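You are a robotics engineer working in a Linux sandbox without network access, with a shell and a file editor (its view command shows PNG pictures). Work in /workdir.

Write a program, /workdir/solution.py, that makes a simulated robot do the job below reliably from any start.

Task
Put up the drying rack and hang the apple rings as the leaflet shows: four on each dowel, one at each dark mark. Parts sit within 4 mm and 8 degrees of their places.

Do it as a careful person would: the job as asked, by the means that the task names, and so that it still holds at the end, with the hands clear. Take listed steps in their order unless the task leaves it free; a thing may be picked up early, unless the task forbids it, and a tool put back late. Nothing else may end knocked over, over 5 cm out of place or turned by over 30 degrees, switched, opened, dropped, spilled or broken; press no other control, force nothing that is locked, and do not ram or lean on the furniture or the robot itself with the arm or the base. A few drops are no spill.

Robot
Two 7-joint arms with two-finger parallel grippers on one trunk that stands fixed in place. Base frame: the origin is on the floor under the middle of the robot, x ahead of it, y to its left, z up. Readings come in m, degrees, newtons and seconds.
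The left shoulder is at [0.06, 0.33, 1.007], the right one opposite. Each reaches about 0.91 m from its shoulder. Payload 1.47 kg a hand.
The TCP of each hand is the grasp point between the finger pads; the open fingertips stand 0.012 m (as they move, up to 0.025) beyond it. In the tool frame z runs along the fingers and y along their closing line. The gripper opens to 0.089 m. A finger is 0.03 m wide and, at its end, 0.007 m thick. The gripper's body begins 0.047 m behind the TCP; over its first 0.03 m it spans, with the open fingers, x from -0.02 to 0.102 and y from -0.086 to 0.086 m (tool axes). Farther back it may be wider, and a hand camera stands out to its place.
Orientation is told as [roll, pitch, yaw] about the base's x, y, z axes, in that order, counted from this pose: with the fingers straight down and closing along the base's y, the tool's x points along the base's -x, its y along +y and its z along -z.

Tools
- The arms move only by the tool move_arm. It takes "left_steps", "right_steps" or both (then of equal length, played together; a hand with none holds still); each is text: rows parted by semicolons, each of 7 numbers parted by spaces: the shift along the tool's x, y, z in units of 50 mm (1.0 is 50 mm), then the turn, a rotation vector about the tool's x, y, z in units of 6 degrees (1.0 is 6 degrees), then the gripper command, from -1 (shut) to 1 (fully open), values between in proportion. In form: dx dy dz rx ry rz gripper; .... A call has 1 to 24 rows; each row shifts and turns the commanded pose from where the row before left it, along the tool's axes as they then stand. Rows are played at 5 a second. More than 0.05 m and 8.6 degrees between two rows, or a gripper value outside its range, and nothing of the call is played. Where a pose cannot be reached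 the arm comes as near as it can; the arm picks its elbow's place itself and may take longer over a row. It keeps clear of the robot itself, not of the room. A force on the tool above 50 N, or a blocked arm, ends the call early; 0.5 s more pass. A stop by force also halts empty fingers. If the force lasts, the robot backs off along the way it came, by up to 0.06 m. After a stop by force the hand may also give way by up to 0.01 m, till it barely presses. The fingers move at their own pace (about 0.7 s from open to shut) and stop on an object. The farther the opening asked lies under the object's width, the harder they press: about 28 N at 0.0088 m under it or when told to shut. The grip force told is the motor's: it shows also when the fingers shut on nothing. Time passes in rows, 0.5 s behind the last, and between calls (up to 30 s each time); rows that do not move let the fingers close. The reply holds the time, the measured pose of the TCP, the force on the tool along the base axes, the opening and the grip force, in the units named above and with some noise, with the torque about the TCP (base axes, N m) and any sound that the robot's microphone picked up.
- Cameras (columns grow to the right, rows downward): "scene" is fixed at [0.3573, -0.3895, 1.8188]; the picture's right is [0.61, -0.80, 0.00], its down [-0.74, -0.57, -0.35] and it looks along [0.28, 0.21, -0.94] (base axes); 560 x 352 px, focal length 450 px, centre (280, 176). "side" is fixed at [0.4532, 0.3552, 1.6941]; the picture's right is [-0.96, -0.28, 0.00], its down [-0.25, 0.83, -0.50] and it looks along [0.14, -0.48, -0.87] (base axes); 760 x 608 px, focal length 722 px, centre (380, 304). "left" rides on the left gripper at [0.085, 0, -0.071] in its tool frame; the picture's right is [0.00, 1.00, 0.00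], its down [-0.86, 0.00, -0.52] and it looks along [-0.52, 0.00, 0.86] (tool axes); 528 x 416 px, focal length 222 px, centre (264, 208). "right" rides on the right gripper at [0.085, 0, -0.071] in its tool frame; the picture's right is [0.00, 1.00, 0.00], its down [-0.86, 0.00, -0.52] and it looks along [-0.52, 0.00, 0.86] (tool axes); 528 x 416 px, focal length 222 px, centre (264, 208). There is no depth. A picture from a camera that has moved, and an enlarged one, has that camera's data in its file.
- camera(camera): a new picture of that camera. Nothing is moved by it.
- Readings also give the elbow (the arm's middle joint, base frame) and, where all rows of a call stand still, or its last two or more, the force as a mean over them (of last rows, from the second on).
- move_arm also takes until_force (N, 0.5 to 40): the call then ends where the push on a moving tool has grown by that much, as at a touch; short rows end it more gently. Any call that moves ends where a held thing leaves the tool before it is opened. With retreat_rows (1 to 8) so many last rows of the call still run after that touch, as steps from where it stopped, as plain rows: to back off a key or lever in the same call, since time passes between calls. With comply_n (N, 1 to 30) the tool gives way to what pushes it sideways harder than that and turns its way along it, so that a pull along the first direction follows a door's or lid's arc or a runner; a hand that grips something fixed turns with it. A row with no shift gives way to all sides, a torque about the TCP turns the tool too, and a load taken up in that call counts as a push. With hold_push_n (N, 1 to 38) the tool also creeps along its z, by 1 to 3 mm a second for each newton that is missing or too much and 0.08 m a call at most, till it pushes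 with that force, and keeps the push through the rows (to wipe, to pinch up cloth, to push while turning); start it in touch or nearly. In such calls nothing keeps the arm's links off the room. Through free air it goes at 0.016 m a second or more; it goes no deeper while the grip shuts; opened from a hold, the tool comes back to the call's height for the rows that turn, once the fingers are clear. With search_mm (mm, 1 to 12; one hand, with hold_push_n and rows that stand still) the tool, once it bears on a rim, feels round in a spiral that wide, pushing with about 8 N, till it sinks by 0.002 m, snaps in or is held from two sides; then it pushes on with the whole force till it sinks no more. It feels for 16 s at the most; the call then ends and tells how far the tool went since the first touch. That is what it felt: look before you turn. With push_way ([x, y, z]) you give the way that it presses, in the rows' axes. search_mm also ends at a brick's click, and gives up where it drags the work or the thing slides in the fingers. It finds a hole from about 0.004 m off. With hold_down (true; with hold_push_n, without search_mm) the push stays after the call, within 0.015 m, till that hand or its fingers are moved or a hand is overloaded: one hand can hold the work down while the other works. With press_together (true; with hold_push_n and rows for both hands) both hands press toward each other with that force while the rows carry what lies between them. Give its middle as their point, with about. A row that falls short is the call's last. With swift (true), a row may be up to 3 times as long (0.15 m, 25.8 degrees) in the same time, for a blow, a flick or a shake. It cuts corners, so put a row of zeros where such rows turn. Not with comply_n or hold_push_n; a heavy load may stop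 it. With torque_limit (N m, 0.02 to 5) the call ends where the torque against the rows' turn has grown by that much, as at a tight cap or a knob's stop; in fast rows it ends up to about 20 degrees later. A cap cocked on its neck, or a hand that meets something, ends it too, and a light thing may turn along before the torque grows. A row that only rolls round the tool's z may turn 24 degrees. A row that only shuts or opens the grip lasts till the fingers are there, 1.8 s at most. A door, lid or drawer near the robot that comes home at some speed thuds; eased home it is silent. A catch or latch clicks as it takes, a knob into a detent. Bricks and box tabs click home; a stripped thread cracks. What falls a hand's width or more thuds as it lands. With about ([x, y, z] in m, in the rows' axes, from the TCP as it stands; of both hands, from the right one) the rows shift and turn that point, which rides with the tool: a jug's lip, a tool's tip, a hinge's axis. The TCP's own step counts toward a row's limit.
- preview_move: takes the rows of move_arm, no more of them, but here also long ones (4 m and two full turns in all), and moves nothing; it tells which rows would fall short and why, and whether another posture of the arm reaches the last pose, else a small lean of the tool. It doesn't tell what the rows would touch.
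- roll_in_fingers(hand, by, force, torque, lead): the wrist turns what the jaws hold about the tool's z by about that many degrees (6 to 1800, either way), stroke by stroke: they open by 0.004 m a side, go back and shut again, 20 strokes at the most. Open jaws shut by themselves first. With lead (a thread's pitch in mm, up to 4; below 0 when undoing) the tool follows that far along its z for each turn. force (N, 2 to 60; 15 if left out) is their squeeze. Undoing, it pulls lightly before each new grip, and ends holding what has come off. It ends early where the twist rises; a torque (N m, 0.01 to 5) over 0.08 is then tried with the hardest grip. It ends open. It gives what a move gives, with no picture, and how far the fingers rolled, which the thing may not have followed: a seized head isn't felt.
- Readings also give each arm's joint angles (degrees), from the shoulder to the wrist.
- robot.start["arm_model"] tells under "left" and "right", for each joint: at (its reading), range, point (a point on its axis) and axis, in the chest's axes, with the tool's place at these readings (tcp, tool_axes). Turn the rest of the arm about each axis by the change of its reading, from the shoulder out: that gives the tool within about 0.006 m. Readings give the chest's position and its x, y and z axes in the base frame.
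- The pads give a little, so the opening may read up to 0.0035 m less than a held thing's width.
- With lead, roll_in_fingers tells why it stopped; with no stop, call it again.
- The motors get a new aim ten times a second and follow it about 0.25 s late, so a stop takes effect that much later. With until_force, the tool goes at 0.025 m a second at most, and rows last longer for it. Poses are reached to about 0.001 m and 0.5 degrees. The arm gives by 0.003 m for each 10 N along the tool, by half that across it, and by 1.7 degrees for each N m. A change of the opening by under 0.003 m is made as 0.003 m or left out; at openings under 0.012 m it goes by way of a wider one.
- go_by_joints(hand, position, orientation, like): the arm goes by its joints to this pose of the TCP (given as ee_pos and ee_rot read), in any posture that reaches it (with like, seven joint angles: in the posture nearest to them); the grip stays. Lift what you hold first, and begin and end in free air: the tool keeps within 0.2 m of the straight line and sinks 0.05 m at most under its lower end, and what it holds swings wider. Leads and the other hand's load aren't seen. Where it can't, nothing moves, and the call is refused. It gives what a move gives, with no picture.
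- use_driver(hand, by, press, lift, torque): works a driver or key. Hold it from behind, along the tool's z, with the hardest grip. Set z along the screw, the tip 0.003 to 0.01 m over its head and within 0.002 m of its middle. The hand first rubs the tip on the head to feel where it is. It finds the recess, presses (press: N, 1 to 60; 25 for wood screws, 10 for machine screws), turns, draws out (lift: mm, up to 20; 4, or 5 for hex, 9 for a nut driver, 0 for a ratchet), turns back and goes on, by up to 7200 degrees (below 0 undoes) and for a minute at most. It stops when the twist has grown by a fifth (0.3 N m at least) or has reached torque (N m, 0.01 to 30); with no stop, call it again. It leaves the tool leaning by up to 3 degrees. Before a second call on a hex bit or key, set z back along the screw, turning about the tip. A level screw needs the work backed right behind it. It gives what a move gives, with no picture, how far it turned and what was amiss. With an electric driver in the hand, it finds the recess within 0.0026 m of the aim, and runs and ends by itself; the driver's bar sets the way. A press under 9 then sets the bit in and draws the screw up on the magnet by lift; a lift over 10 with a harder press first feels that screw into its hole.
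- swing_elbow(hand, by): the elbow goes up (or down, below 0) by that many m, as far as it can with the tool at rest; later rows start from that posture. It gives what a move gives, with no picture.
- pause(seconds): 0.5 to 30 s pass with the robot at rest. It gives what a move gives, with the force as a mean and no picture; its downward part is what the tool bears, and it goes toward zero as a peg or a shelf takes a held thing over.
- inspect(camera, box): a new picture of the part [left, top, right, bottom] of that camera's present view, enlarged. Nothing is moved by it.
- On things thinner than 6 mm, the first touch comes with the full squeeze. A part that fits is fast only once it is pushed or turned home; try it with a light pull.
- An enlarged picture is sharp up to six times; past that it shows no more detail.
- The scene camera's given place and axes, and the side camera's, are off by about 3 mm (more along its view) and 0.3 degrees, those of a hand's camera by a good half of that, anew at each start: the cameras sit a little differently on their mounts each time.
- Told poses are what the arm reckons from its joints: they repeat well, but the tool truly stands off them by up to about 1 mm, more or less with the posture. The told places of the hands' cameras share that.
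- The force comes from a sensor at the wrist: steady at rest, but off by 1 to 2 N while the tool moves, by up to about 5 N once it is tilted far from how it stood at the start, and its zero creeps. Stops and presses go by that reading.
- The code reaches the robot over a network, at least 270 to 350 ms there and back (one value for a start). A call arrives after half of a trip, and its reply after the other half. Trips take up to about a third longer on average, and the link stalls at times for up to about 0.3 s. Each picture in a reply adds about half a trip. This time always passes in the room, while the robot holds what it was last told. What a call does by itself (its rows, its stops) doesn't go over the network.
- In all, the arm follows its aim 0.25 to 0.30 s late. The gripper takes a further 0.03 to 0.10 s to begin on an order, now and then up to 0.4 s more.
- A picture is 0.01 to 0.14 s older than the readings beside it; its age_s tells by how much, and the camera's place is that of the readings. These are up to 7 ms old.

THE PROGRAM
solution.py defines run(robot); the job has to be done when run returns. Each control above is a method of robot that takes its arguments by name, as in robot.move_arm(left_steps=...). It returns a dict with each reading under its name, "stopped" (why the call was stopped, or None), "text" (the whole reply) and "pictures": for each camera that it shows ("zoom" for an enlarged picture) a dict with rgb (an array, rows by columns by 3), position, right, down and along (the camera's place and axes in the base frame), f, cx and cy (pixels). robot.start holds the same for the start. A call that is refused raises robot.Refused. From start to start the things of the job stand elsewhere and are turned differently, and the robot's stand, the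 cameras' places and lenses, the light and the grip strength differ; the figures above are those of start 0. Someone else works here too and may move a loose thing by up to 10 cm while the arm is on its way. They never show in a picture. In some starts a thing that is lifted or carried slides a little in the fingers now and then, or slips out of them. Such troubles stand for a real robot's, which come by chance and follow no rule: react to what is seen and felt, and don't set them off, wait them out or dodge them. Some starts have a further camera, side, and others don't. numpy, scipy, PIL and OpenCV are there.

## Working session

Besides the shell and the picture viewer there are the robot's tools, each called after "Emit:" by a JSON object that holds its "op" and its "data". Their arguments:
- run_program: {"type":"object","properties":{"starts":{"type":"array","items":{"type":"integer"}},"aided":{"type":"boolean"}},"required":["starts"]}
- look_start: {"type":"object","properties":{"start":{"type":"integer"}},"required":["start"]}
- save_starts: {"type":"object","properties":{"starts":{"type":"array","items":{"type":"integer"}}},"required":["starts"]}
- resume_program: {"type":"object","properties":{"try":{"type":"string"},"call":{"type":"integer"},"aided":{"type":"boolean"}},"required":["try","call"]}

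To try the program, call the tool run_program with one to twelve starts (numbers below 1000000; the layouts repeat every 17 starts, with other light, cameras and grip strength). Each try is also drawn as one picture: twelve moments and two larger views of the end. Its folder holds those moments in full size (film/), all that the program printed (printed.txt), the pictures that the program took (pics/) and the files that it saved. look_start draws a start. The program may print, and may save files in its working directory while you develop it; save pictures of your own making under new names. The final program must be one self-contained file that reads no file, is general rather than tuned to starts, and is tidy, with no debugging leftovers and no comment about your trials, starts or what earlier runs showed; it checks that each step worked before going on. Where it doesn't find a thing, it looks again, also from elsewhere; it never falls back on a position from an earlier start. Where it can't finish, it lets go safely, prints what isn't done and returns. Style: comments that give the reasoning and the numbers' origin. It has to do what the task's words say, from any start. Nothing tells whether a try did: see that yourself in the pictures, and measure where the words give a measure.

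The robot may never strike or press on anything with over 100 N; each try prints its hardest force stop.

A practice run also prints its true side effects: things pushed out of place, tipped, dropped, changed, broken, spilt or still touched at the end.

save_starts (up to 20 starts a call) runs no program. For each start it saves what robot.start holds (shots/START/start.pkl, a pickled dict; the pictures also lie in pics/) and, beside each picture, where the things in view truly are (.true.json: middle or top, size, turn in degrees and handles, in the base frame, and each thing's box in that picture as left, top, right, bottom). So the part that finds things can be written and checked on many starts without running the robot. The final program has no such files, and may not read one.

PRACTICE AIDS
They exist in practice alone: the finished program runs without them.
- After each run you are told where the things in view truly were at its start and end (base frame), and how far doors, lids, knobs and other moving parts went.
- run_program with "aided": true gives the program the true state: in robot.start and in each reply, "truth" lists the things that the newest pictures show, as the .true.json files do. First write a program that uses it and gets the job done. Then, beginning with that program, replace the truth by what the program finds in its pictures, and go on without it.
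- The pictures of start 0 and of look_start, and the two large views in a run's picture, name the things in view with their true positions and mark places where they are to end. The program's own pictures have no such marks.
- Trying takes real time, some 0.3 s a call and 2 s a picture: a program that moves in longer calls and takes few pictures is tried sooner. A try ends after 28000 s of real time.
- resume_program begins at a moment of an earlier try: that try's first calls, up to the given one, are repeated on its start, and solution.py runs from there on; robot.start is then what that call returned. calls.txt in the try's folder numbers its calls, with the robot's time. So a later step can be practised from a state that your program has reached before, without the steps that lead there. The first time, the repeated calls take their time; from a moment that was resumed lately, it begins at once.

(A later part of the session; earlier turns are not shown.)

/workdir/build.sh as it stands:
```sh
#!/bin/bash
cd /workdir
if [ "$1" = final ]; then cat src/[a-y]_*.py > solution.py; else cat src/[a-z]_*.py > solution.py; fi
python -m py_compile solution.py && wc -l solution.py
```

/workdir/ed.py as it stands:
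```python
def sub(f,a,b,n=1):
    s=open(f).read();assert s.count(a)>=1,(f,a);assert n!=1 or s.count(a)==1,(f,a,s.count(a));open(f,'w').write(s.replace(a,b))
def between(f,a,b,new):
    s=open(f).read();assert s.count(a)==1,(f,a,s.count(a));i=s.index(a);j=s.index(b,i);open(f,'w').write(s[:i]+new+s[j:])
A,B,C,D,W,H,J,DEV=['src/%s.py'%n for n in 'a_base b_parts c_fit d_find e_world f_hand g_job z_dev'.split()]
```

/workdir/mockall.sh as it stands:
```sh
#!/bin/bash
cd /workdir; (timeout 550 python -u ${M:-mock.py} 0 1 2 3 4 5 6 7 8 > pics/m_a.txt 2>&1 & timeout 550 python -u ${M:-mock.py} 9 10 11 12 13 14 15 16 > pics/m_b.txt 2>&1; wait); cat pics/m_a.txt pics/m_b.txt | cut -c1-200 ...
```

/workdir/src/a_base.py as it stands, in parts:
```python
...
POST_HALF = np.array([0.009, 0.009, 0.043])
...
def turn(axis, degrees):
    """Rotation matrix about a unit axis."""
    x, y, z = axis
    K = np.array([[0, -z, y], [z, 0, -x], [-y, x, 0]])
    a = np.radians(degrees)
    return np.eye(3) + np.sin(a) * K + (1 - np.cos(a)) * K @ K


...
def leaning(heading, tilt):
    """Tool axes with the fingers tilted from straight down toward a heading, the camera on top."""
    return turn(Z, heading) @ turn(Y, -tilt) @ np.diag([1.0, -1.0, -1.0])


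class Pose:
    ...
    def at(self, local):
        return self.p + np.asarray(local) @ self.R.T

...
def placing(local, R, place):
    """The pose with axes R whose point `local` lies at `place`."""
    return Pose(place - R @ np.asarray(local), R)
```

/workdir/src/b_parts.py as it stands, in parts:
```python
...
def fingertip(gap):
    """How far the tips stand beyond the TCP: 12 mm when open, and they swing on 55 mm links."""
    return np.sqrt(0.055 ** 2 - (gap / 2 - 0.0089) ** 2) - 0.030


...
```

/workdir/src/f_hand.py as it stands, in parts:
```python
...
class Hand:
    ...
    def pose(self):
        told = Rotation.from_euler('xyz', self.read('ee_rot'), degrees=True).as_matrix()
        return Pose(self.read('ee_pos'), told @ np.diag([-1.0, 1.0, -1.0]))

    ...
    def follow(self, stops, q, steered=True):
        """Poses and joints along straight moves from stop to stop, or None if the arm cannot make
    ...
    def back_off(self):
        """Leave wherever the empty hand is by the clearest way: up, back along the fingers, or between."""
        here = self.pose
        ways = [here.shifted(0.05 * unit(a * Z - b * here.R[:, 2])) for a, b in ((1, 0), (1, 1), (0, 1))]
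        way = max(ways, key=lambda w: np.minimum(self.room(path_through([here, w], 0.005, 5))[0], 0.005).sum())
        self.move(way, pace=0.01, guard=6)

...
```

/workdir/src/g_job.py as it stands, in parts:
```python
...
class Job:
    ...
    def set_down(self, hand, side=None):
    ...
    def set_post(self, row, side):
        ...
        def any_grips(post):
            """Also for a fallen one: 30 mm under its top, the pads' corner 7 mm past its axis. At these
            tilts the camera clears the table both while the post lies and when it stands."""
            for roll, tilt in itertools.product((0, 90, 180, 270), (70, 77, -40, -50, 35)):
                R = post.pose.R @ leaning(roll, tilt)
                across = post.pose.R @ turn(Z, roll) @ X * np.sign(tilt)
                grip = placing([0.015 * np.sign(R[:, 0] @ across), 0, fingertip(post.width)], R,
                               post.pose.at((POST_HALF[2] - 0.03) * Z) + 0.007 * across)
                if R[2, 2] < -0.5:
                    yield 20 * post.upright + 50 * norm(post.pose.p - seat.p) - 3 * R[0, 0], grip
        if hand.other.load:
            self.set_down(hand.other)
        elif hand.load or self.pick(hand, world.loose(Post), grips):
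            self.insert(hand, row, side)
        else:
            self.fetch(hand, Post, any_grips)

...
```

```bash
cd /workdir && python - <<'E'
from ed import *
between(J,'            """Also for a fallen one','        if hand.other.load:\n            self.set_down(hand.other)','''            """Also for a fallen one: somewhere under its top, the pads' corner at or past its axis. At
            these tilts the camera clears the table both while the post lies and when it stands."""
            for roll, tilt, under, past in itertools.product((0, 90, 180, 270), (70, 77, -40, -50, 35),
                                                             (0.03, 0.018, 0.045), (0.006, 0)):
                R = post.pose.R @ leaning(roll, tilt)
                across = post.pose.R @ turn(Z, roll) @ X * np.sign(tilt)
                grip = placing([0.015 * np.sign(R[:, 0] @ across), 0, fingertip(post.width)], R,
                               post.pose.at((POST_HALF[2] - under) * Z) + past * across)
                if R[2, 2] < -0.5:
                    yield 20 * post.upright + 100 * abs(under - 0.03) + 4 * (not past) - 3 * R[0, 0], grip
''')
sub(H,"        way = max(ways, key=","        ways = [way for way in ways if self.follow([here, way], self.joints, steered=False)] or ways\n        way = max(ways, key=")
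E
./build.sh; FALL=1 ./mockall.sh | cut -c1-170
```

```text
2204 solution.py
0 cpu 8 sim 223 calls 100 swingfail 0 rise [14, 15] noway 0 MOCK 0 elb [346, 352] fetch 2 ok ne: the far dowel is not in its forks; the near dowel is not in its forks
1 cpu 25 sim 314 calls 125 swingfail 0 rise [] noway 0 MOCK 0 elb [339, 337] fetch 2 ok ne: the far dowel is not in its forks; the near dowel is not in its forks
2 cpu 15 sim 230 calls 105 swingfail 0 rise [15] noway 0 MOCK 0 elb [337, 361] fetch 2 ok ne: the far dowel is not in its forks; the near dowel is not in its forks
3 cpu 10 sim 234 calls 104 swingfail 0 rise [15] noway 0 MOCK 0 elb [344, 353] fetch 2 ok ne: the far dowel is not in its forks; the near dowel is not in its forks
4 cpu 36 sim 243 calls 107 swingfail 0 rise [] noway 0 MOCK 0 elb [339, 333] fetch 2 ok ne: the far dowel is not in its forks; the near dowel is not in its forks
5 cpu 24 sim 282 calls 118 swingfail 0 rise [15] noway 0 MOCK 0 elb [341, 406] fetch 2 ok ne: the far dowel is not in its forks; the near dowel is not in its forks
6 cpu 37 sim 300 calls 122 swingfail 0 rise [] noway 0 MOCK 0 elb [347, 417] fetch 2 ok ne: the far dowel is not in its forks; the near dowel is not in its forks
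7 cpu 12 sim 222 calls 102 swingfail 0 rise [] noway 0 MOCK 0 elb [346, 367] fetch 2 ok ne: the far dowel is not in its forks; the near dowel is not in its forks
8 cpu 13 sim 220 calls 101 swingfail 0 rise [] noway 0 MOCK 0 elb [338, 363] fetch 2 ok ne: the far dowel is not in its forks; the near dowel is not in its forks
9 cpu 19 sim 296 calls 120 swingfail 0 rise [] noway 0 MOCK 0 elb [338, 334] fetch 2 ok ne: the far dowel is not in its forks; the near dowel is not in its forks
10 cpu 28 sim 269 calls 112 swingfail 0 rise [] noway 0 MOCK 0 elb [347, 447] fetch 2 ok ne: the far dowel is not in its forks; the near dowel is not in its forks
11 cpu 27 sim 271 calls 114 swingfail 0 rise [] noway 0 MOCK 0 elb [356, 392] fetch 2 ok ne: the far dowel is not in its forks; the near dowel is not in its forks
12 cpu 9 sim 234 calls 104 swingfail 0 rise [] noway 0 MOCK 0 elb [346, 465] fetch 2 ok ne: the far dowel is not in its forks; the near dowel is not in its forks
13 cpu 18 sim 235 calls 105 swingfail 0 rise [15] noway 0 MOCK 0 elb [341, 396] fetch 2 ok ne: the far dowel is not in its forks; the near dowel is not in its forks
14 cpu 8 sim 209 calls 96 swingfail 1 rise [] noway 0 MOCK 0 elb [384, 376] fetch 2 ok ne: the far dowel is not in its forks; the near dowel is not in its forks
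15 cpu 20 sim 252 calls 113 swingfail 2 rise [15] noway 0 MOCK 9 elb [346, 504] fetch 3 ok TROUBLE the right hand has no free way @ fetch pick make_way travel ne: the far
16 cpu 24 sim 260 calls 110 swingfail 0 rise [] noway 0 MOCK 0 elb [415, 431] fetch 2 ok ne: the far dowel is not in its forks; the near dowel is not in its forks
```

```bash
cd /workdir && grep -n -B12 -A12 -m1 "MOCK" pics/mock15.txt | cut -c1-170; grep -n -B6 -A6 -m1 "TROUBLE" pics/mock15.txt | cut -c1-170; (NOISE=1 nohup ./mockall.sh > pics/mockall.txt 2>&1 &)
```

```text
29-  107    choose cost -11.5 room 21.2 height 3.0 cpu 0.4 approach
30-  116    low_way Post rise 0
31-  118   guarded False went [-0.0 0.0 -28.2] left [0.0 0.0 -2.8] dF [0.0 0.0 0.0] T [0.0 0.0 0.0] J [-44.0 58.0 24.0 88.0 46.0 84.0 -139.0]
32-  122   guarded True went [0.0 0.0 50.0] left [-0.0 -0.0 -0.0] dF [0.0 0.0 0.0] T [0.0 0.0 0.0]
33-  122 > set_post 1 -1
34-  123    choose cost 8.0 room 30.0 height 55.7 cpu 0.0 approach
35-  130    choose cost 8.0 room 30.0 height 55.7 cpu 0.0 approach
36-  133   guarded True went [-0.0 -0.0 -22.0] left [0.0 -0.0 0.0] dF [0.0 0.0 0.0] T [0.0 0.0 0.0]
37-  135   grasp True 0.018 5 J [2.0 19.0 6.0 119.0 142.0 -10.0 -137.0]
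38-  136 > insert right 1 -1
39-  144    low_way Post rise 0
40-  148   guarded False went [0.0 0.0 -18.9] left [-0.0 -0.0 -8.1] dF [0.0 0.0 0.0] T [0.0 0.0 0.0] J [-4.0 67.0 40.0 42.0 132.0 -46.0 -161.0]
41:  149 MOCK: out of reach right [ 0.77278173 -0.24337792  0.89392037] [  -2.   69.   44.   30.  132.  -54. -167.]
42-  149 MOCK: out of reach right [ 0.77278179 -0.24337791  0.89965012] [  -2.   69.   44.   30.  132.  -54. -167.]
43-  151 > set_post -1 -1
44-  151 MOCK: out of reach right [ 0.77278179 -0.24337791  0.89965012] [  -2.   69.   44.   30.  132.  -54. -167.]
45-  151 MOCK: out of reach right [ 0.77278179 -0.24337791  0.89965012] [  -2.   69.   44.   30.  132.  -54. -167.]
46-  153    choose NONE approach cpu 0.0
47-  153 > fetch right type function
48-  153 MOCK: out of reach right [ 0.77278179 -0.24337791  0.89965012] [  -2.   69.   44.   30.  132.  -54. -167.]
49-  153 MOCK: out of reach right [ 0.77278179 -0.24337791  0.89965012] [  -2.   69.   44.   30.  132.  -54. -167.]
50-  154    choose NONE approach cpu 0.3
51-  154   swing failed right [554.7 -420.0 1030.0] [-1.5 69.2 43.7 30.3 132.1 -53.8 -166.6]
52-  154   swing failed right [554.7 -420.0 1030.0] [-1.5 69.2 43.7 30.3 132.1 -53.8 -166.6]
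53-  154 TROUBLE the right hand has no free way @ fetch pick make_way travel
47-  153 > fetch right type function
48-  153 MOCK: out of reach right [ 0.77278179 -0.24337791  0.89965012] [  -2.   69.   44.   30.  132.  -54. -167.]
49-  153 MOCK: out of reach right [ 0.77278179 -0.24337791  0.89965012] [  -2.   69.   44.   30.  132.  -54. -167.]
50-  154    choose NONE approach cpu 0.3
51-  154   swing failed right [554.7 -420.0 1030.0] [-1.5 69.2 43.7 30.3 132.1 -53.8 -166.6]
52-  154   swing failed right [554.7 -420.0 1030.0] [-1.5 69.2 43.7 30.3 132.1 -53.8 -166.6]
53:  154 TROUBLE the right hand has no free way @ fetch pick make_way travel
54-the right hand has no free way
55-  154 > recover
56-  154 MOCK: out of reach right [ 0.77278179 -0.24337791  0.89965012] [  -2.   69.   44.   30.  132.  -54. -167.]
57-  154 MOCK: out of reach right [ 0.77278179 -0.24337791  0.89965012] [  -2.   69.   44.   30.  132.  -54. -167.]
58-  155 MOCK: out of reach right [ 0.76804981 -0.24405302  0.90647653] [  -2.   69.   44.   30.  132.  -54. -167.]
59-  157   guarded True went [-28.4 -4.1 41.0] left [0.0 0.0 -0.0] dF [0.0 0.0 0.0] T [0.0 0.0 0.0]
```

Emit:
{"op": "run_program", "data": {"starts": [67,68,69,70,71,72,73,74,75,76], "aided": true}}

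```text
start 67: the program ran to its end; ended at 793 s after 468 calls; force stops 0; side effects: none; picture: runs/029_start67/film.png
truly, at the start (base frame, m): drying rack base middle [0.718, -0.15, 0.76], turned -90.0 degrees; forked post middle [0.534, 0.143, 0.793], turned -107.0 degrees; forked post middle [0.526, 0.052, 0.793], turned -110.0 degrees; forked post middle [0.536, -0.363, 0.793], turned -105.0 degrees; forked post middle [0.547, -0.439, 0.793], turned -76.0 degrees; wooden dowel middle [0.549, -0.171, 0.768], turned -90.0 degrees; apple ring middle [0.628, 0.191, 0.76], turned 11.0 degrees; apple ring middle [0.651, 0.09, 0.76], turned -100.0 degrees; apple ring middle [0.768, 0.222, 0.758], turned -42.0 degrees; apple ring middle [0.738, 0.074, 0.76], turned -100.0 degrees; wooden dowel middle [0.593, -0.171, 0.768], turned -90.0 degrees; apple ring middle [0.651, -0.384, 0.76], turned -85.0 degrees; apple ring middle [0.656, -0.5, 0.76], turned -156.0 degrees; apple ring middle [0.755, -0.366, 0.76], turned 41.0 degrees; apple ring middle [0.878, -0.369, 0.754], turned 92.0 degrees; small blue board middle [0.702, 0.126, 0.753], turned -100.0 degrees
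truly, at the end (base frame, m): drying rack base middle [0.719, -0.151, 0.76], turned -90.0 degrees; forked post middle [0.68, -0.046, 0.798], turned -90.0 degrees; forked post middle [0.757, -0.046, 0.798], turned -90.0 degrees; forked post middle [0.757, -0.256, 0.798], turned -90.0 degrees; forked post middle [0.681, -0.256, 0.798], turned -90.0 degrees; wooden dowel middle [0.681, -0.151, 0.833], turned -90.0 degrees; apple ring middle [0.756, -0.129, 0.827], turned 0.0 degrees; apple ring middle [0.756, -0.17, 0.827], turned 0.0 degrees; apple ring middle [0.757, -0.087, 0.827], turned 0.0 degrees; apple ring middle [0.756, -0.213, 0.827], turned 0.0 degrees; wooden dowel middle [0.756, -0.15, 0.833], turned -90.0 degrees; apple ring middle [0.681, -0.131, 0.827], turned 178.0 degrees; apple ring middle [0.682, -0.214, 0.827], turned 179.0 degrees; apple ring middle [0.681, -0.087, 0.827], turned 1.0 degrees; apple ring middle [0.68, -0.172, 0.827], turned 0.0 degrees; small blue board middle [0.699, -0.425, 0.753], turned -85.0 degrees
truly, parts that move: white tart box lid flap turns from 90 (shut) to 0 (open) degrees: 0 at the start, 0 to 0 on the way, 0 at the end

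start 68: the program ran to its end; ended at 800 s after 462 calls; force stops 0; side effects: none; picture: runs/029_start68/film.png
truly, at the start (base frame, m): drying rack base middle [0.724, -0.151, 0.76], turned -91.0 degrees; forked post middle [0.556, 0.164, 0.793], turned -115.0 degrees; forked post middle [0.563, 0.091, 0.793], turned -80.0 degrees; forked post middle [0.573, -0.338, 0.793], turned -98.0 degrees; forked post middle [0.554, -0.383, 0.793], turned -68.0 degrees; wooden dowel middle [0.564, -0.121, 0.768], turned -87.0 degrees; apple ring middle [0.646, 0.199, 0.76], turned -86.0 degrees; apple ring middle [0.643, 0.067, 0.76], turned -61.0 degrees; apple ring middle [0.814, 0.162, 0.758], turned -103.0 degrees; apple ring middle [0.756, 0.072, 0.76], turned -90.0 degrees; wooden dowel middle [0.608, -0.119, 0.768], turned -87.0 degrees; apple ring middle [0.644, -0.404, 0.76], turned -86.0 degrees; apple ring middle [0.627, -0.545, 0.759], turned 53.0 degrees; apple ring middle [0.75, -0.375, 0.76], turned 108.0 degrees; apple ring middle [0.731, -0.515, 0.76], turned 143.0 degrees; dowel rest middle [0.586, -0.12, 0.759], turned -87.0 degrees
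truly, at the end (base frame, m): drying rack base middle [0.722, -0.151, 0.76], turned -90.0 degrees; forked post middle [0.685, -0.046, 0.798], turned -90.0 degrees; forked post middle [0.76, -0.046, 0.798], turned -90.0 degrees; forked post middle [0.684, -0.256, 0.798], turned -90.0 degrees; forked post middle [0.76, -0.256, 0.798], turned -90.0 degrees; wooden dowel middle [0.684, -0.151, 0.833], turned -90.0 degrees; apple ring middle [0.761, -0.088, 0.827], turned 0.0 degrees; apple ring middle [0.761, -0.173, 0.827], turned 0.0 degrees; apple ring middle [0.76, -0.131, 0.827], turned 0.0 degrees; apple ring middle [0.76, -0.214, 0.827], turned 0.0 degrees; wooden dowel middle [0.76, -0.151, 0.833], turned -90.0 degrees; apple ring middle [0.685, -0.13, 0.827], turned -178.0 degrees; apple ring middle [0.684, -0.214, 0.827], turned -1.0 degrees; apple ring middle [0.684, -0.088, 0.827], turned 0.0 degrees; apple ring middle [0.684, -0.173, 0.827], turned -135.0 degrees; small blue board middle [0.692, -0.445, 0.753], turned -86.0 degrees
truly, parts that move: white tart box lid flap turns from 90 (shut) to 0 (open) degrees: 0 at the start, 0 to 0 on the way, 0 at the end
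  400 TROUBLE the left hand lost what it held @ take_ring go_low move check

start 69: the program ran to its end; ended at 676 s after 425 calls; force stops 0; side effects: none; picture: runs/029_start69/film.png
truly, at the start (base frame, m): drying rack base middle [0.723, -0.055, 0.76], turned -90.0 degrees; forked post middle [0.531, 0.135, 0.793], turned -66.0 degrees; forked post middle [0.538, 0.079, 0.793], turned -108.0 degrees; forked post middle [0.566, -0.262, 0.793], turned -93.0 degrees; forked post middle [0.531, -0.286, 0.793], turned -77.0 degrees; wooden dowel middle [0.548, -0.075, 0.768], turned -97.0 degrees; apple ring middle [0.665, 0.306, 0.759], turned 99.0 degrees; apple ring middle [0.657, 0.178, 0.76], turned 82.0 degrees; apple ring middle [0.925, 0.257, 0.754], turned -155.0 degrees; apple ring middle [0.76, 0.144, 0.76], turned -101.0 degrees; wooden dowel middle [0.592, -0.08, 0.768], turned -97.0 degrees; apple ring middle [0.649, -0.289, 0.76], turned -41.0 degrees; apple ring middle [0.636, -0.39, 0.76], turned -70.0 degrees; apple ring middle [0.764, -0.294, 0.76], turned -92.0 degrees; apple ring middle [0.788, -0.372, 0.76], turned 9.0 degrees; dowel rest middle [0.569, -0.077, 0.759], turned -97.0 degrees
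truly, at the end (base frame, m): drying rack base middle [0.723, -0.055, 0.76], turned -90.0 degrees; forked post middle [0.684, 0.049, 0.798], turned -90.0 degrees; forked post middle [0.76, 0.05, 0.798], turned -90.0 degrees; forked post middle [0.686, -0.16, 0.798], turned -89.0 degrees; forked post middle [0.761, -0.16, 0.798], turned -89.0 degrees; wooden dowel middle [0.684, -0.041, 0.833], turned -89.0 degrees; apple ring middle [0.76, -0.034, 0.827], turned -179.0 degrees; apple ring middle [0.761, -0.077, 0.827], turned -179.0 degrees; apple ring middle [0.759, 0.007, 0.827], turned 3.0 degrees; apple ring middle [0.761, -0.118, 0.827], turned 1.0 degrees; wooden dowel middle [0.761, -0.055, 0.833], turned -89.0 degrees; apple ring middle [0.684, -0.02, 0.827], turned -180.0 degrees; apple ring middle [0.636, -0.39, 0.76], turned -70.0 degrees; apple ring middle [0.684, 0.023, 0.827], turned 179.0 degrees; apple ring middle [0.685, -0.061, 0.827], turned 0.0 degrees; small blue board middle [0.707, 0.2, 0.753], turned -99.0 degrees
 ring can be taken @ step work_on_row take_ring fetch
  626 TROUBLE no ring can be taken @ step work_on_row take_ring fetch
  642 TROUBLE no ring can be taken @ step work_on_row take_ring fetch
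  656 TROUBLE no ring can be taken @ step work_on_row take_ring fetch
not done: the near dowel lacks rings

start 70: the program ran to its end; ended at 746 s after 430 calls; force stops 0; side effects: none; picture: runs/029_start70/film.png
truly, at the start (base frame, m): drying rack base middle [0.716, -0.035, 0.76], turned -91.0 degrees; forked post middle [0.548, 0.199, 0.793], turned -58.0 degrees; forked post middle [0.542, 0.156, 0.793], turned -70.0 degrees; forked post middle [0.536, -0.186, 0.793], turned -94.0 degrees; forked post middle [0.536, -0.281, 0.793], turned -72.0 degrees; wooden dowel middle [0.555, -0.005, 0.768], turned -90.0 degrees; apple ring middle [0.638, 0.297, 0.76], turned -56.0 degrees; apple ring middle [0.66, 0.203, 0.76], turned -97.0 degrees; apple ring middle [0.823, 0.266, 0.758], turned 98.0 degrees; apple ring middle [0.748, 0.192, 0.76], turned -97.0 degrees; wooden dowel middle [0.599, -0.004, 0.768], turned -90.0 degrees; apple ring middle [0.663, -0.272, 0.76], turned -72.0 degrees; apple ring middle [0.645, -0.386, 0.76], turned -80.0 degrees; apple ring middle [0.774, -0.278, 0.76], turned -65.0 degrees; apple ring middle [0.75, -0.415, 0.76], turned -164.0 degrees; white tart box right back ear middle [0.562, 0.708, 0.751], turned to 0.0 degrees (shut 90.0, open 0.0)
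truly, at the end (base frame, m): drying rack base middle [0.716, -0.038, 0.76], turned -90.0 degrees; forked post middle [0.677, 0.067, 0.799], turned -90.0 degrees; forked post middle [0.753, 0.067, 0.798], turned -90.0 degrees; forked post middle [0.754, -0.142, 0.798], turned -90.0 degrees; forked post middle [0.679, -0.143, 0.799], turned -90.0 degrees; wooden dowel middle [0.678, -0.038, 0.833], turned -90.0 degrees; apple ring middle [0.754, 0.025, 0.827], turned 1.0 degrees; apple ring middle [0.755, -0.058, 0.827], turned 1.0 degrees; apple ring middle [0.754, -0.016, 0.827], turned -179.0 degrees; apple ring middle [0.755, -0.101, 0.827], turned 1.0 degrees; wooden dowel middle [0.754, -0.037, 0.833], turned -89.0 degrees; apple ring middle [0.678, 0.025, 0.827], turned -176.0 degrees; apple ring middle [0.677, -0.058, 0.827], turned 180.0 degrees; apple ring middle [0.678, -0.017, 0.827], turned -179.0 degrees; apple ring middle [0.678, -0.1, 0.827], turned -178.0 degrees; small blue board middle [0.71, -0.338, 0.753], turned -83.0 degrees
truly, parts that move: white tart box right back ear turns from 90 (shut) to 0 (open) degrees: 0 at the start, 0 to 0 on the way, 0 at the end

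start 71: the program ran to its end; ended at 790 s after 478 calls; force stops 0; side effects: none; picture: runs/029_start71/film.png
truly, at the start (base frame, m): drying rack base middle [0.727, -0.106, 0.76], turned -84.0 degrees; forked post middle [0.523, 0.082, 0.793], turned -80.0 degrees; forked post middle [0.575, 0.064, 0.793], turned -61.0 degrees; forked post middle [0.584, -0.323, 0.793], turned -107.0 degrees; forked post middle [0.564, -0.267, 0.793], turned -125.0 degrees; wooden dowel middle [0.556, -0.104, 0.768], turned -96.0 degrees; apple ring middle [0.654, 0.207, 0.76], turned -79.0 degrees; apple ring middle [0.65, 0.117, 0.76], turned 84.0 degrees; apple ring middle [0.781, 0.267, 0.76], turned 29.0 degrees; apple ring middle [0.758, 0.136, 0.76], turned -79.0 degrees; wooden dowel middle [0.6, -0.108, 0.768], turned -96.0 degrees; apple ring middle [0.655, -0.334, 0.76], turned -53.0 degrees; apple ring middle [0.705, -0.432, 0.76], turned -164.0 degrees; apple ring middle [0.755, -0.302, 0.76], turned -89.0 degrees; apple ring middle [0.916, -0.425, 0.754], turned -8.0 degrees; small blue board middle [0.706, 0.172, 0.753], turned -79.0 degrees
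truly, at the end (base frame, m): drying rack base middle [0.727, -0.106, 0.76], turned -83.0 degrees; forked post middle [0.753, 0.002, 0.798], turned -83.0 degrees; forked post middle [0.677, -0.007, 0.798], turned -83.0 degrees; forked post middle [0.701, -0.215, 0.798], turned -83.0 degrees; forked post middle [0.777, -0.207, 0.798], turned -83.0 degrees; wooden dowel middle [0.689, -0.11, 0.833], turned -83.0 degrees; apple ring middle [0.761, -0.08, 0.827], turned 6.0 degrees; apple ring middle [0.772, -0.163, 0.827], turned -173.0 degrees; apple ring middle [0.758, -0.04, 0.827], turned -173.0 degrees; apple ring middle [0.766, -0.122, 0.827], turned 6.0 degrees; wooden dowel middle [0.764, -0.102, 0.833], turned -83.0 degrees; apple ring middle [0.687, -0.088, 0.827], turned -172.0 degrees; apple ring middle [0.691, -0.13, 0.827], turned -172.0 degrees; apple ring middle [0.682, -0.046, 0.827], turned -173.0 degrees; apple ring middle [0.697, -0.171, 0.827], turned 7.0 degrees; small blue board middle [0.706, 0.172, 0.753], turned -79.0 degrees

start 72: the program ran to its end; ended at 599 s after 380 calls; force stops 0; side effects: none; picture: runs/029_start72/film.png
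truly, at the start (base frame, m): drying rack base middle [0.722, -0.052, 0.76], turned -88.0 degrees; forked post middle [0.551, 0.205, 0.793], turned -111.0 degrees; forked post middle [0.55, 0.164, 0.793], turned -82.0 degrees; forked post middle [0.542, -0.241, 0.793], turned -60.0 degrees; forked post middle [0.578, -0.337, 0.793], turned -108.0 degrees; wooden dowel middle [0.55, -0.037, 0.768], turned -89.0 degrees; apple ring middle [0.645, 0.326, 0.76], turned 79.0 degrees; apple ring middle [0.649, 0.201, 0.76], turned -103.0 degrees; apple ring middle [0.757, 0.294, 0.76], turned 20.0 degrees; apple ring middle [0.738, 0.156, 0.76], turned 86.0 degrees; wooden dowel middle [0.594, -0.036, 0.768], turned -89.0 degrees; apple ring middle [0.657, -0.249, 0.76], turned -87.0 degrees; apple ring middle [0.598, -0.437, 0.754], turned -22.0 degrees; apple ring middle [0.746, -0.244, 0.76], turned -87.0 degrees; apple ring middle [0.827, -0.406, 0.754], turned -21.0 degrees; dowel rest middle [0.571, -0.037, 0.759], turned -89.0 degrees
truly, at the end (base frame, m): drying rack base middle [0.722, -0.052, 0.76], turned -88.0 degrees; forked post middle [0.681, 0.051, 0.798], turned -88.0 degrees; forked post middle [0.757, 0.055, 0.799], turned -88.0 degrees; forked post middle [0.763, -0.157, 0.799], turned -88.0 degrees; forked post middle [0.687, -0.158, 0.798], turned -88.0 degrees; wooden dowel middle [0.638, -0.033, 0.754], turned -88.0 degrees; apple ring middle [0.758, 0.013, 0.827], turned -178.0 degrees; apple ring middle [0.76, -0.071, 0.827], turned 2.0 degrees; apple ring middle [0.76, -0.031, 0.827], turned -179.0 degrees; apple ring middle [0.762, -0.113, 0.827], turned -178.0 degrees; wooden dowel middle [0.76, -0.052, 0.833], turned -88.0 degrees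; apple ring middle [0.657, -0.249, 0.76], turned -87.0 degrees; apple ring middle [0.598, -0.437, 0.754], turned -22.0 degrees; apple ring middle [0.746, -0.244, 0.76], turned -87.0 degrees; apple ring middle [0.827, -0.406, 0.754], turned -21.0 degrees; small blue board middle [0.703, 0.234, 0.753], turned -103.0 degrees
tempt step work_on_row take_dowel
  557 TROUBLE no dowel can be taken @ attempt step work_on_row take_dowel
  577 TROUBLE no dowel can be taken @ attempt step work_on_row take_dowel
  597 TROUBLE no dowel can be taken @ attempt step work_on_row take_dowel
not done: the near dowel is not in its forks

start 73: the program ran to its end; ended at 758 s after 458 calls; force stops 0; side effects: none; picture: runs/029_start73/film.png
truly, at the start (base frame, m): drying rack base middle [0.737, -0.09, 0.76], turned -88.0 degrees; forked post middle [0.538, 0.174, 0.793], turned -115.0 degrees; forked post middle [0.545, 0.098, 0.793], turned -102.0 degrees; forked post middle [0.547, -0.265, 0.793], turned -97.0 degrees; forked post middle [0.565, -0.365, 0.793], turned -69.0 degrees; wooden dowel middle [0.567, -0.09, 0.768], turned -86.0 degrees; apple ring middle [0.643, 0.235, 0.76], turned -158.0 degrees; apple ring middle [0.656, 0.118, 0.76], turned -46.0 degrees; apple ring middle [0.79, 0.284, 0.759], turned 18.0 degrees; apple ring middle [0.76, 0.193, 0.76], turned 6.0 degrees; wooden dowel middle [0.611, -0.086, 0.768], turned -86.0 degrees; apple ring middle [0.626, -0.301, 0.76], turned -89.0 degrees; apple ring middle [0.656, -0.462, 0.76], turned -108.0 degrees; apple ring middle [0.745, -0.307, 0.76], turned -79.0 degrees; apple ring middle [0.795, -0.43, 0.76], turned -29.0 degrees; door middle [-0.05, -0.672, 0.999], turned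 to 0.0 degrees (shut 0.0, open 100.0)
truly, at the end (base frame, m): drying rack base middle [0.739, -0.089, 0.76], turned -89.0 degrees; forked post middle [0.698, 0.015, 0.798], turned -88.0 degrees; forked post middle [0.774, 0.017, 0.798], turned -89.0 degrees; forked post middle [0.779, -0.193, 0.798], turned -88.0 degrees; forked post middle [0.703, -0.195, 0.798], turned -89.0 degrees; wooden dowel middle [0.7, -0.091, 0.833], turned -89.0 degrees; apple ring middle [0.777, -0.067, 0.827], turned 2.0 degrees; apple ring middle [0.778, -0.109, 0.827], turned 1.0 degrees; apple ring middle [0.776, -0.025, 0.827], turned 179.0 degrees; apple ring middle [0.779, -0.151, 0.827], turned 1.0 degrees; wooden dowel middle [0.777, -0.088, 0.833], turned -89.0 degrees; apple ring middle [0.7, -0.069, 0.827], turned -179.0 degrees; apple ring middle [0.702, -0.153, 0.827], turned -179.0 degrees; apple ring middle [0.7, -0.028, 0.827], turned -180.0 degrees; apple ring middle [0.702, -0.111, 0.827], turned -179.0 degrees; small blue board middle [0.71, -0.36, 0.753], turned -79.0 degrees
truly, parts that move: door turns from 0 (shut) to 100 (open) degrees: 0 at the start, 0 to 0 on the way, 0 at the end

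start 74: the program ran to its end; ended at 855 s after 505 calls; force stops 0; side effects: none; picture: runs/029_start74/film.png
truly, at the start (base frame, m): drying rack base middle [0.724, -0.144, 0.76], turned -86.0 degrees; forked post middle [0.525, 0.143, 0.793], turned -99.0 degrees; forked post middle [0.545, 0.069, 0.793], turned -92.0 degrees; forked post middle [0.526, -0.342, 0.793], turned -92.0 degrees; forked post middle [0.53, -0.422, 0.793], turned -96.0 degrees; wooden dowel middle [0.531, -0.133, 0.768], turned -90.0 degrees; apple ring middle [0.635, 0.185, 0.76], turned -24.0 degrees; apple ring middle [0.638, 0.092, 0.76], turned -61.0 degrees; apple ring middle [0.811, 0.194, 0.759], turned -144.0 degrees; apple ring middle [0.781, 0.087, 0.76], turned 137.0 degrees; wooden dowel middle [0.575, -0.133, 0.768], turned -90.0 degrees; apple ring middle [0.684, -0.425, 0.76], turned -169.0 degrees; apple ring middle [0.696, -0.526, 0.758], turned 32.0 degrees; apple ring middle [0.74, -0.349, 0.76], turned -72.0 degrees; apple ring middle [0.808, -0.437, 0.76], turned 75.0 degrees; small blue board middle [0.712, 0.126, 0.753], turned -94.0 degrees
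truly, at the end (base frame, m): drying rack base middle [0.724, -0.144, 0.76], turned -86.0 degrees; forked post middle [0.678, -0.042, 0.799], turned -86.0 degrees; forked post middle [0.754, -0.036, 0.798], turned -85.0 degrees; forked post middle [0.77, -0.246, 0.798], turned -86.0 degrees; forked post middle [0.694, -0.252, 0.799], turned -86.0 degrees; wooden dowel middle [0.686, -0.147, 0.833], turned -86.0 degrees; apple ring middle [0.761, -0.12, 0.827], turned 4.0 degrees; apple ring middle [0.767, -0.205, 0.827], turned 5.0 degrees; apple ring middle [0.758, -0.077, 0.827], turned 4.0 degrees; apple ring middle [0.764, -0.162, 0.827], turned -175.0 degrees; wooden dowel middle [0.762, -0.141, 0.833], turned -86.0 degrees; apple ring middle [0.683, -0.128, 0.827], turned -176.0 degrees; apple ring middle [0.691, -0.209, 0.827], turned 4.0 degrees; apple ring middle [0.68, -0.084, 0.827], turned -176.0 degrees; apple ring middle [0.687, -0.168, 0.827], turned 6.0 degrees; small blue board middle [0.711, -0.405, 0.753], turned -72.0 degrees
truly, parts that move: white tart box lid flap turns from 90 (shut) to 0 (open) degrees: 0 at the start, 0 to 0 on the way, 0 at the end

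start 75: the program ran to its end; ended at 738 s after 445 calls; force stops 0; side effects: none; picture: runs/029_start75/film.png
truly, at the start (base frame, m): drying rack base middle [0.723, -0.147, 0.76], turned -88.0 degrees; forked post middle [0.521, 0.075, 0.793], turned -85.0 degrees; forked post middle [0.562, 0.027, 0.793], turned -72.0 degrees; forked post middle [0.545, -0.313, 0.793], turned -107.0 degrees; forked post middle [0.536, -0.436, 0.793], turned -103.0 degrees; wooden dowel middle [0.556, -0.156, 0.768], turned -96.0 degrees; apple ring middle [0.637, 0.154, 0.76], turned 12.0 degrees; apple ring middle [0.648, 0.063, 0.76], turned 4.0 degrees; apple ring middle [0.716, 0.185, 0.76], turned -10.0 degrees; apple ring middle [0.775, 0.073, 0.76], turned 82.0 degrees; wooden dowel middle [0.6, -0.161, 0.768], turned -96.0 degrees; apple ring middle [0.643, -0.37, 0.76], turned 106.0 degrees; apple ring middle [0.624, -0.496, 0.76], turned 135.0 degrees; apple ring middle [0.76, -0.39, 0.76], turned -22.0 degrees; apple ring middle [0.78, -0.528, 0.759], turned 135.0 degrees; white tart box right lid wing middle [0.572, 0.506, 0.751], turned to 0.0 degrees (shut 90.0, open 0.0)
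truly, at the end (base frame, m): drying rack base middle [0.722, -0.146, 0.76], turned -89.0 degrees; forked post middle [0.682, -0.041, 0.799], turned -89.0 degrees; forked post middle [0.758, -0.04, 0.798], turned -89.0 degrees; forked post middle [0.762, -0.25, 0.798], turned -89.0 degrees; forked post middle [0.686, -0.253, 0.799], turned -89.0 degrees; wooden dowel middle [0.684, -0.145, 0.833], turned -89.0 degrees; apple ring middle [0.76, -0.123, 0.827], turned 179.0 degrees; apple ring middle [0.76, -0.166, 0.827], turned 1.0 degrees; apple ring middle [0.759, -0.08, 0.827], turned 1.0 degrees; apple ring middle [0.762, -0.206, 0.827], turned -179.0 degrees; wooden dowel middle [0.76, -0.144, 0.833], turned -89.0 degrees; apple ring middle [0.684, -0.122, 0.827], turned -2.0 degrees; apple ring middle [0.684, -0.165, 0.827], turned 3.0 degrees; apple ring middle [0.682, -0.082, 0.827], turned 179.0 degrees; apple ring middle [0.686, -0.207, 0.827], turned 1.0 degrees; small blue board middle [0.693, -0.437, 0.753], turned -85.0 degrees
truly, parts that move: white tart box right lid wing turns from 90 (shut) to 0 (open) degrees: 0 at the start, 0 to 0 on the way, 0 at the end; white tart box lid flap turns from 90 (shut) to 0 (open) degrees: 0 at the start, 0 to 0 on the way, 0 at the end

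start 76: the program ran to its end; ended at 840 s after 489 calls; force stops 0; side effects: none; picture: runs/029_start76/film.png
truly, at the start (base frame, m): drying rack base middle [0.717, -0.043, 0.76], turned -86.0 degrees; forked post middle [0.523, 0.173, 0.793], turned -82.0 degrees; forked post middle [0.576, 0.131, 0.793], turned -69.0 degrees; forked post middle [0.555, -0.203, 0.793], turned -75.0 degrees; forked post middle [0.586, -0.376, 0.793], turned -113.0 degrees; wooden dowel middle [0.543, -0.036, 0.768], turned -101.0 degrees; apple ring middle [0.63, 0.235, 0.76], turned -179.0 degrees; apple ring middle [0.64, 0.158, 0.76], turned -100.0 degrees; apple ring middle [0.764, 0.251, 0.76], turned -87.0 degrees; apple ring middle [0.769, 0.162, 0.76], turned -87.0 degrees; wooden dowel middle [0.586, -0.044, 0.768], turned -101.0 degrees; apple ring middle [0.622, -0.265, 0.759], turned 94.0 degrees; apple ring middle [0.639, -0.461, 0.754], turned 70.0 degrees; apple ring middle [0.788, -0.237, 0.76], turned 29.0 degrees; apple ring middle [0.74, -0.46, 0.754], turned 165.0 degrees; dowel rest middle [0.564, -0.04, 0.759], turned -101.0 degrees
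truly, at the end (base frame, m): drying rack base middle [0.717, -0.043, 0.76], turned -86.0 degrees; forked post middle [0.672, 0.059, 0.798], turned -86.0 degrees; forked post middle [0.748, 0.064, 0.798], turned -86.0 degrees; forked post middle [0.761, -0.145, 0.798], turned -86.0 degrees; forked post middle [0.686, -0.151, 0.798], turned -86.0 degrees; wooden dowel middle [0.678, -0.046, 0.833], turned -86.0 degrees; apple ring middle [0.751, 0.023, 0.827], turned 4.0 degrees; apple ring middle [0.757, -0.062, 0.827], turned 4.0 degrees; apple ring middle [0.754, -0.021, 0.827], turned 4.0 degrees; apple ring middle [0.76, -0.105, 0.827], turned 5.0 degrees; wooden dowel middle [0.755, -0.04, 0.833], turned -86.0 degrees; apple ring middle [0.676, -0.027, 0.827], turned 4.0 degrees; apple ring middle [0.682, -0.109, 0.827], turned 4.0 degrees; apple ring middle [0.673, 0.015, 0.827], turned 4.0 degrees; apple ring middle [0.68, -0.067, 0.827], turned -176.0 degrees; small blue board middle [0.717, -0.3, 0.753], turned -90.0 degrees
```

```bash
cd /workdir; cat pics/mockall.txt | cut -c1-150; f(){ grep -v "thing Mat\|drop_moved m\|^[a-z]" runs/029_start$1/log.txt | cut -c1-165; }; f 69 | grep -B9 -A3 -m1 TROUBLE; echo; f 72 | grep -B12 -A22 -m1 TROUBLE; echo;  f 68 | grep -B6 -A12 -m1 TROUBLE
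```

```text
0 cpu 35 sim 676 calls 316 swingfail 0 rise [] noway 0 MOCK 0 elb [368, 446] fetch 0 ok
1 cpu 30 sim 638 calls 284 swingfail 1 rise [] noway 0 MOCK 0 elb [444, 390] fetch 0 ok
2 cpu 64 sim 643 calls 290 swingfail 0 rise [] noway 0 MOCK 0 elb [374, 367] fetch 0 ok
3 cpu 39 sim 601 calls 274 swingfail 0 rise [] noway 0 MOCK 0 elb [413, 452] fetch 0 ok
4 cpu 28 sim 667 calls 306 swingfail 1 rise [] noway 0 MOCK 0 elb [398, 396] fetch 0 ok
5 cpu 32 sim 670 calls 313 swingfail 1 rise [] noway 0 MOCK 0 elb [456, 389] fetch 0 ok
6 cpu 32 sim 631 calls 296 swingfail 0 rise [] noway 0 MOCK 0 elb [347, 455] fetch 0 ok
7 cpu 31 sim 637 calls 301 swingfail 0 rise [] noway 0 MOCK 0 elb [353, 479] fetch 0 ok
8 cpu 29 sim 609 calls 276 swingfail 2 rise [] noway 0 MOCK 0 elb [451, 411] fetch 0 ok
9 cpu 26 sim 695 calls 318 swingfail 1 rise [] noway 0 MOCK 0 elb [454, 391] fetch 0 ok
10 cpu 32 sim 610 calls 278 swingfail 0 rise [] noway 0 MOCK 0 elb [384, 487] fetch 0 ok
11 cpu 61 sim 628 calls 286 swingfail 1 rise [] noway 0 MOCK 0 elb [367, 410] fetch 0 ok
12 cpu 41 sim 617 calls 280 swingfail 0 rise [] noway 0 MOCK 0 elb [381, 470] fetch 0 ok
13 cpu 28 sim 652 calls 304 swingfail 0 rise [] noway 0 MOCK 0 elb [346, 420] fetch 0 ok
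14 cpu 25 sim 680 calls 317 swingfail 0 rise [] noway 0 MOCK 0 elb [403, 372] fetch 0 ok
15 cpu 39 sim 650 calls 299 swingfail 0 rise [] noway 0 MOCK 0 elb [346, 522] fetch 0 ok
16 cpu 31 sim 654 calls 305 swingfail 0 rise [] noway 0 MOCK 0 elb [361, 492] fetch 0 ok
  537   guarded True went [0.3 0.3 -19.7] left [-0.6 -0.1 -1.4] dF [0.0 0.0 0.3] T [-2.0 -2.0 -1.0]
  539   grasp True 0.0556 4.2 J [18.0 51.0 -24.0 89.0 151.0 17.0 -136.0]
  543 > thread right -1 0.021
  555   m66 sight m Ring ok 0.81 130 moved [-0.0 0.0 -0.2] 1.9 err [-0.8 -0.3 0.0] true 2.0 90 axis [1.9 -87.4 -1.8]
  555   m67 tip 0.66 36 moved [-0.3 -0.0 -1.4]
  565   m68 look_at_hung_ring s Ring ok 0.81 125 moved [0.1 0.3 -0.2] 2.2 err [-0.1 0.3 0.2] true 0.0 91 axis [1.6 88.1 1.0]
  565   m69 measure_dowel m Dowel ok 0.85 96 moved [0.0 -0.1 -0.1] 0.3 err [-0.3 -0.1 0.4] true -90.0 54 axis [-0.7 89.2 0.5]
  567 > take_ring right 0.063
  568 > fetch right type function
  570 TROUBLE no ring can be taken @ step work_on_row take_ring fetch
  570 > recover
  572 > survey list
  580   stock 2 5 missing [] gone []

  445   m53 find_base_again m Base ok 0.83 135 moved [0.3 0.0 0.0] 0.1 err [-0.8 -2.3 0.0] true -88.0 0 axis [-1.6 88.4 0.0]
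  445   m54 inspect_row s Dowel ok 0.86 80 moved [-0.1 -0.7 0.0] 0.0 err [-0.8 -2.1 0.2] true -88.0 55 axis [-1.4 88.6 0.0]
  445   m55 inspect_row s Ring ok 0.82 127 moved [0.1 -0.9 -0.0] 0.1 err [-1.1 -2.2 0.3] true -178.0 90 axis [-1.4 88.6 0.3]
  445   m56 inspect_row s Ring ok 0.77 118 moved [-0.0 -0.6 -0.0] 0.0 err [-0.2 -2.1 0.3] true 2.0 90 axis [-1.6 88.4 0.1]
  445   m57 inspect_row s Ring ok 0.79 48 moved [-0.1 -1.3 0.1] 0.2 err [-1.4 -2.1 0.4] true -179.0 90 axis [-1.7 88.3 -0.0]
  445   m58 inspect_row s Ring ok 0.86 119 moved [0.1 -0.6 -0.1] 0.5 err [-0.3 -1.5 0.3] true -178.0 90 axis [-1.4 88.6 0.1]
  445   errors 1 [0.0] [0.9 1.1 -1.0 1.7] [0.3 0.1 0.1 0.3] 0
  445 > take_dowel left -1
  453   m59 look_closely s Dowel ok 0.91 110 moved [1.2 0.9 0.8] 0.0 err [-0.7 0.0 0.8] true -89.0 11 axis [-0.9 89.1 0.0]
  458   guarded True went [-0.9 -0.3 -20.5] left [0.7 0.2 -0.8] dF [0.0 -0.1 0.2] T [5.0 -3.0 2.0]
  464   grasp True 0.0079 28.0 J [19.0 23.0 7.0 125.0 39.0 18.0 -101.0]
  465 ! left stopped in row 8 (left hand): the held thing left the tool; the commanded pose is now the measured one
  468 TROUBLE the left hand lost what it held @ take_dowel go_low move check
  468 > recover
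  469   forget ('Dowel', '[651.0 -39.2 802.8]') recover
  473   guarded True went [-0.8 0.1 49.6] left [0.8 -0.1 0.4] dF [0.4 -0.4 0.2] T [10.0 8.0 0.0]
  473 > survey list
  488   hop right True [6.0 3.0 -0.0 118.0 -8.0 25.0 12.0] [-9.0 -0.0 10.0 -0.0 -1.0 0.0 1.0]
  493   stock 2 8 missing [] gone []
  493     thing Dowel new [636.5 -34.1 754.0] z [0.0 0.0 1.0] err [-1.5 -1.1 0.0] -88.0 52
  493 > take_dowel left -1
  497 TROUBLE no dowel can be taken @ attempt step work_on_row take_dowel
  497 > recover
  497 > survey list
  503   hop left True [40.0 0.0 -0.0 117.0 -35.0 40.0 63.0] [-13.0 0.0 13.0 -0.0 -0.0 0.0 0.0]
  514   stock 3 8 missing [] gone []
  514 > take_dowel left -1
  517 TROUBLE no dowel can be taken @ attempt step work_on_row take_dowel
  517 > recover
  517 > survey list
  522   hop left True [40.0 0.0 -0.0 117.0 -35.0 40.0 63.0] [-11.0 0.0 11.0 -0.0 -0.0 0.0 0.0]
  532   stock 4 8 missing [] gone []
  532 > take_dowel left -1
  535 TROUBLE no dowel can be taken @ attempt step work_on_row take_dowel
  535 > recover

  380   m33 measure_dowel m Dowel ok 0.89 98 moved [-0.0 0.2 -0.4] 0.2 err [-0.5 -0.4 0.1] true -90.0 51 axis [0.0 89.7 0.3]
  380 > take_ring left 0.063
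  389   m34 look_closely s Ring ok 0.95 150 moved [-0.2 0.4 -0.6] 0.0 err [-1.0 -0.1 -0.1] true -86.0 0 axis [-0.0 -0.0 90.0]
  394   guarded True went [-0.3 0.7 -23.1] left [0.4 -0.2 0.9] dF [0.0 0.6 -0.5] T [-3.0 -4.0 3.0]
  395   grasp True 0.0553 4.1 J [12.0 43.0 0.0 132.0 -2.0 -52.0 -0.0]
  397 ! left stopped in row 10 (left hand): the held thing left the tool; the commanded pose is now the measured one
  400 TROUBLE the left hand lost what it held @ take_ring go_low move check
  400 > recover
  401   forget ('Ring', '[720.2 63.9 787.4]') recover
  406   guarded True went [-0.5 -0.4 50.1] left [0.5 0.4 -0.1] dF [-0.1 0.1 -0.1] T [1.0 -2.0 7.0]
  407 > survey list
  416   stock 2 5 missing [] gone []
  416     thing Ring new [690.7 115.7 760.5] z [0.0 -0.0 1.0] err [-1.3 -0.3 0.5] -90.0 0
  418 > take_ring left 0.063
  424   m36 look_closely s Ring ok 0.95 150 moved [0.8 0.2 -0.4] 0.0 err [-0.4 -0.1 0.1] true -90.0 0 axis [-0.0 -0.0 90.0]
  429   guarded True went [-0.2 -1.3 -22.7] left [0.2 0.6 0.1] dF [-0.7 -0.3 0.2] T [1.0 -3.0 9.0]
  430   grasp True 0.0549 2.8 J [23.0 48.0 -1.0 118.0 8.0 -43.0 -1.0]
  434 > thread left 1 0.063
  445   m37 sight m Ring ok 0.84 127 moved [-0.2 -0.0 0.1] 2.3 err [-0.0 -0.3 -0.0] true 0.0 90 axis [-1.1 88.0 -1.7]
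```

```bash
cd /workdir && grep -h " tip " runs/029_*/log.txt | awk '{print $4}' | sort | tr '\n' ' '; echo; grep -h "errors" runs/029_*/log.txt | grep -v " 0$" | uniq | cut -c1-100; grep -c "felt" runs/029_*/log.txt | tr '\n' ' '; grep -h "swing failed\|hop" runs/029_*/log.txt | cut -c1-130| head -20
```

```text
0.59 0.59 0.60 0.63 0.63 0.64 0.64 0.64 0.65 0.66 0.66 0.67 0.67 0.67 0.68 0.68 0.68 0.68 0.68 0.68 0.69 0.69 0.70 0.70 0.71 0.71 0.72 0.72 0.72 0.72 0.72 0.72 0.72 0.72 0.72 0.72 0.73 0.73 0.73 0.73 0.73 0.73 0.73 0.74 0.75 0.75 0.75 0.75 0.75 0.75 0.75 0.75 0.76 0.77 0.77 0.78 0.78 0.78 0.78 0.78 0.78 0.78 0.78 0.78 0.79 0.79 0.79 0.79 0.79 0.79 0.80 0.80 0.80 0.81 0.83 0.83 0.89 
  426   errors 1 [0.4] [0.0 0.6 0.7 0.4] [1.1 7.5 0.1 0.6] 1
  694   errors -1 [-0.7] [-0.5 -0.7 -0.8 -0.2] [0.9 0.4 3.9 6.1] 1
  753   errors -1 [-0.7] [-0.4 -0.6 -0.8 -3.7] [0.8 0.4 1.6 0.7] 1
  493   errors 1 [-0.3] [-2.0 -0.8 -0.9 -1.2] [12.7 0.2 4.7 4.0] 3
  420   errors 1 [0.5] [-0.6 -1.7 -1.1 0.2] [5.9 3.4 0.9 0.3] 1
  450   errors 1 [-1.3] [0.2 -3.8 -3.2 -2.0] [0.5 3.3 0.7 0.2] 2
  422   errors 1 [0.7] [1.8 1.6 2.5 2.3] [0.5 0.2 0.1 0.8] 1
  428   errors 1 [-0.3] [-2.6 -0.2 -0.4 0.4] [0.6 0.1 3.9 2.7] 1
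  454   errors 1 [-0.0] [-0.1 0.1 -0.1 0.7] [0.4 0.1 4.1 2.5] 1
  721   errors -1 [-0.5] [0.8 0.0 -3.9 -0.5] [0.1 0.6 2.8 1.0] 1
  421   errors 1 [-0.2] [-2.3 -2.0 -2.1 -2.3] [6.3 5.8 0.4 0.2] 4
  761   errors -1 [-0.6] [-0.1 -0.9 2.4 -0.4] [0.1 2.6 17.5 0.2] 1
  792   errors -1 [-0.2] [0.1 -0.6 2.0 -0.2] [0.1 2.7 0.3 0.2] 1
  420   errors 1 [0.9] [1.5 1.4 -0.5 0.8] [0.3 6.3 9.4 4.5] 3
  719   errors -1 [1.4] [3.6 5.3 3.1 5.3] [0.2 2.1 2.3 0.7] 4
runs/029_start67/log.txt:0 runs/029_start68/log.txt:2 runs/029_start69/log.txt:0 runs/029_start70/log.txt:2 runs/029_start71/log.txt:1 runs/029_start72/log.txt:0 runs/029_start73/log.txt:2 runs/029_start74/log.txt:0 runs/029_start75/log.txt:1 runs/029_start76/log.txt:1   231   hop left True [-4.0 46.0 25.0 109.0 -11.0 -17.0 77.0] [-1.0 0.0 4.0 0.0 11.0 0.0 -12.0]
  255   hop left True [-6.0 48.0 27.0 107.0 -12.0 -16.0 76.0] [-1.0 0.0 3.0 0.0 8.0 0.0 -8.0]
   17   hop left True [41.0 1.0 -0.0 116.0 -35.0 40.0 63.0] [-9.0 0.0 9.0 -0.0 -0.0 0.0 -0.0]
  315   swing failed left [917.8 262.2 835.7] [15.7 44.6 5.8 67.2 29.4 48.0 88.3]
  425   swing failed right [729.0 -170.6 906.6] [-8.5 58.1 -1.9 94.1 -48.0 -51.7 -60.1]
   21   hop left True [40.0 0.0 -0.0 117.0 -35.0 40.0 63.0] [-9.0 0.0 9.0 -0.0 0.0 0.0 -0.0]
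  296   swing failed left [749.1 294.6 841.7] [26.3 47.8 -5.2 60.7 31.9 50.2 94.2]
  488   hop right True [6.0 3.0 -0.0 118.0 -8.0 25.0 12.0] [-9.0 -0.0 10.0 -0.0 -1.0 0.0 1.0]
  503   hop left True [40.0 0.0 -0.0 117.0 -35.0 40.0 63.0] [-13.0 0.0 13.0 -0.0 -0.0 0.0 0.0]
  522   hop left True [40.0 0.0 -0.0 117.0 -35.0 40.0 63.0] [-11.0 0.0 11.0 -0.0 -0.0 0.0 0.0]
  541   hop left True [40.0 0.0 -0.0 117.0 -35.0 40.0 63.0] [-12.0 0.0 12.0 -0.0 0.0 0.0 0.0]
  562   hop left True [40.0 0.0 -0.0 117.0 -35.0 40.0 63.0] [-12.0 -0.0 12.0 0.0 -0.0 -0.0 0.0]
  583   hop left True [40.0 0.0 -0.0 117.0 -35.0 40.0 63.0] [-13.0 0.0 12.0 0.0 -0.0 -0.0 -0.0]
  184   swing failed right [615.5 -208.6 843.9] [33.3 25.3 -22.0 108.3 7.9 20.8 7.6]
  191   hop right True [3.0 16.0 -12.0 100.0 -64.0 -22.0 24.0] [-1.0 -0.0 1.0 0.0 1.0 0.0 -1.0]
  193   hop right True [13.0 47.0 -22.0 64.0 -140.0 -68.0 69.0] [1.0 0.0 -1.0 1.0 1.0 -0.0 -1.0]
  241   hop left True [2.0 43.0 16.0 109.0 -1.0 -15.0 32.0] [-1.0 0.0 3.0 0.0 9.0 -0.0 -10.0]
  242   hop left True [-12.0 46.0 29.0 108.0 -8.0 -11.0 51.0] [0.0 -0.0 3.0 -0.0 20.0 0.0 -19.0]
   23   hop left True [40.0 -2.0 0.0 119.0 -35.0 40.0 63.0] [-11.0 -0.0 11.0 0.0 0.0 -0.0 -0.0]
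  127   hop right True [9.0 2.0 5.0 152.0 -2.0 -16.0 1.0] [-9.0 -0.0 9.0 0.0 2.0 0.0 -2.0]
```

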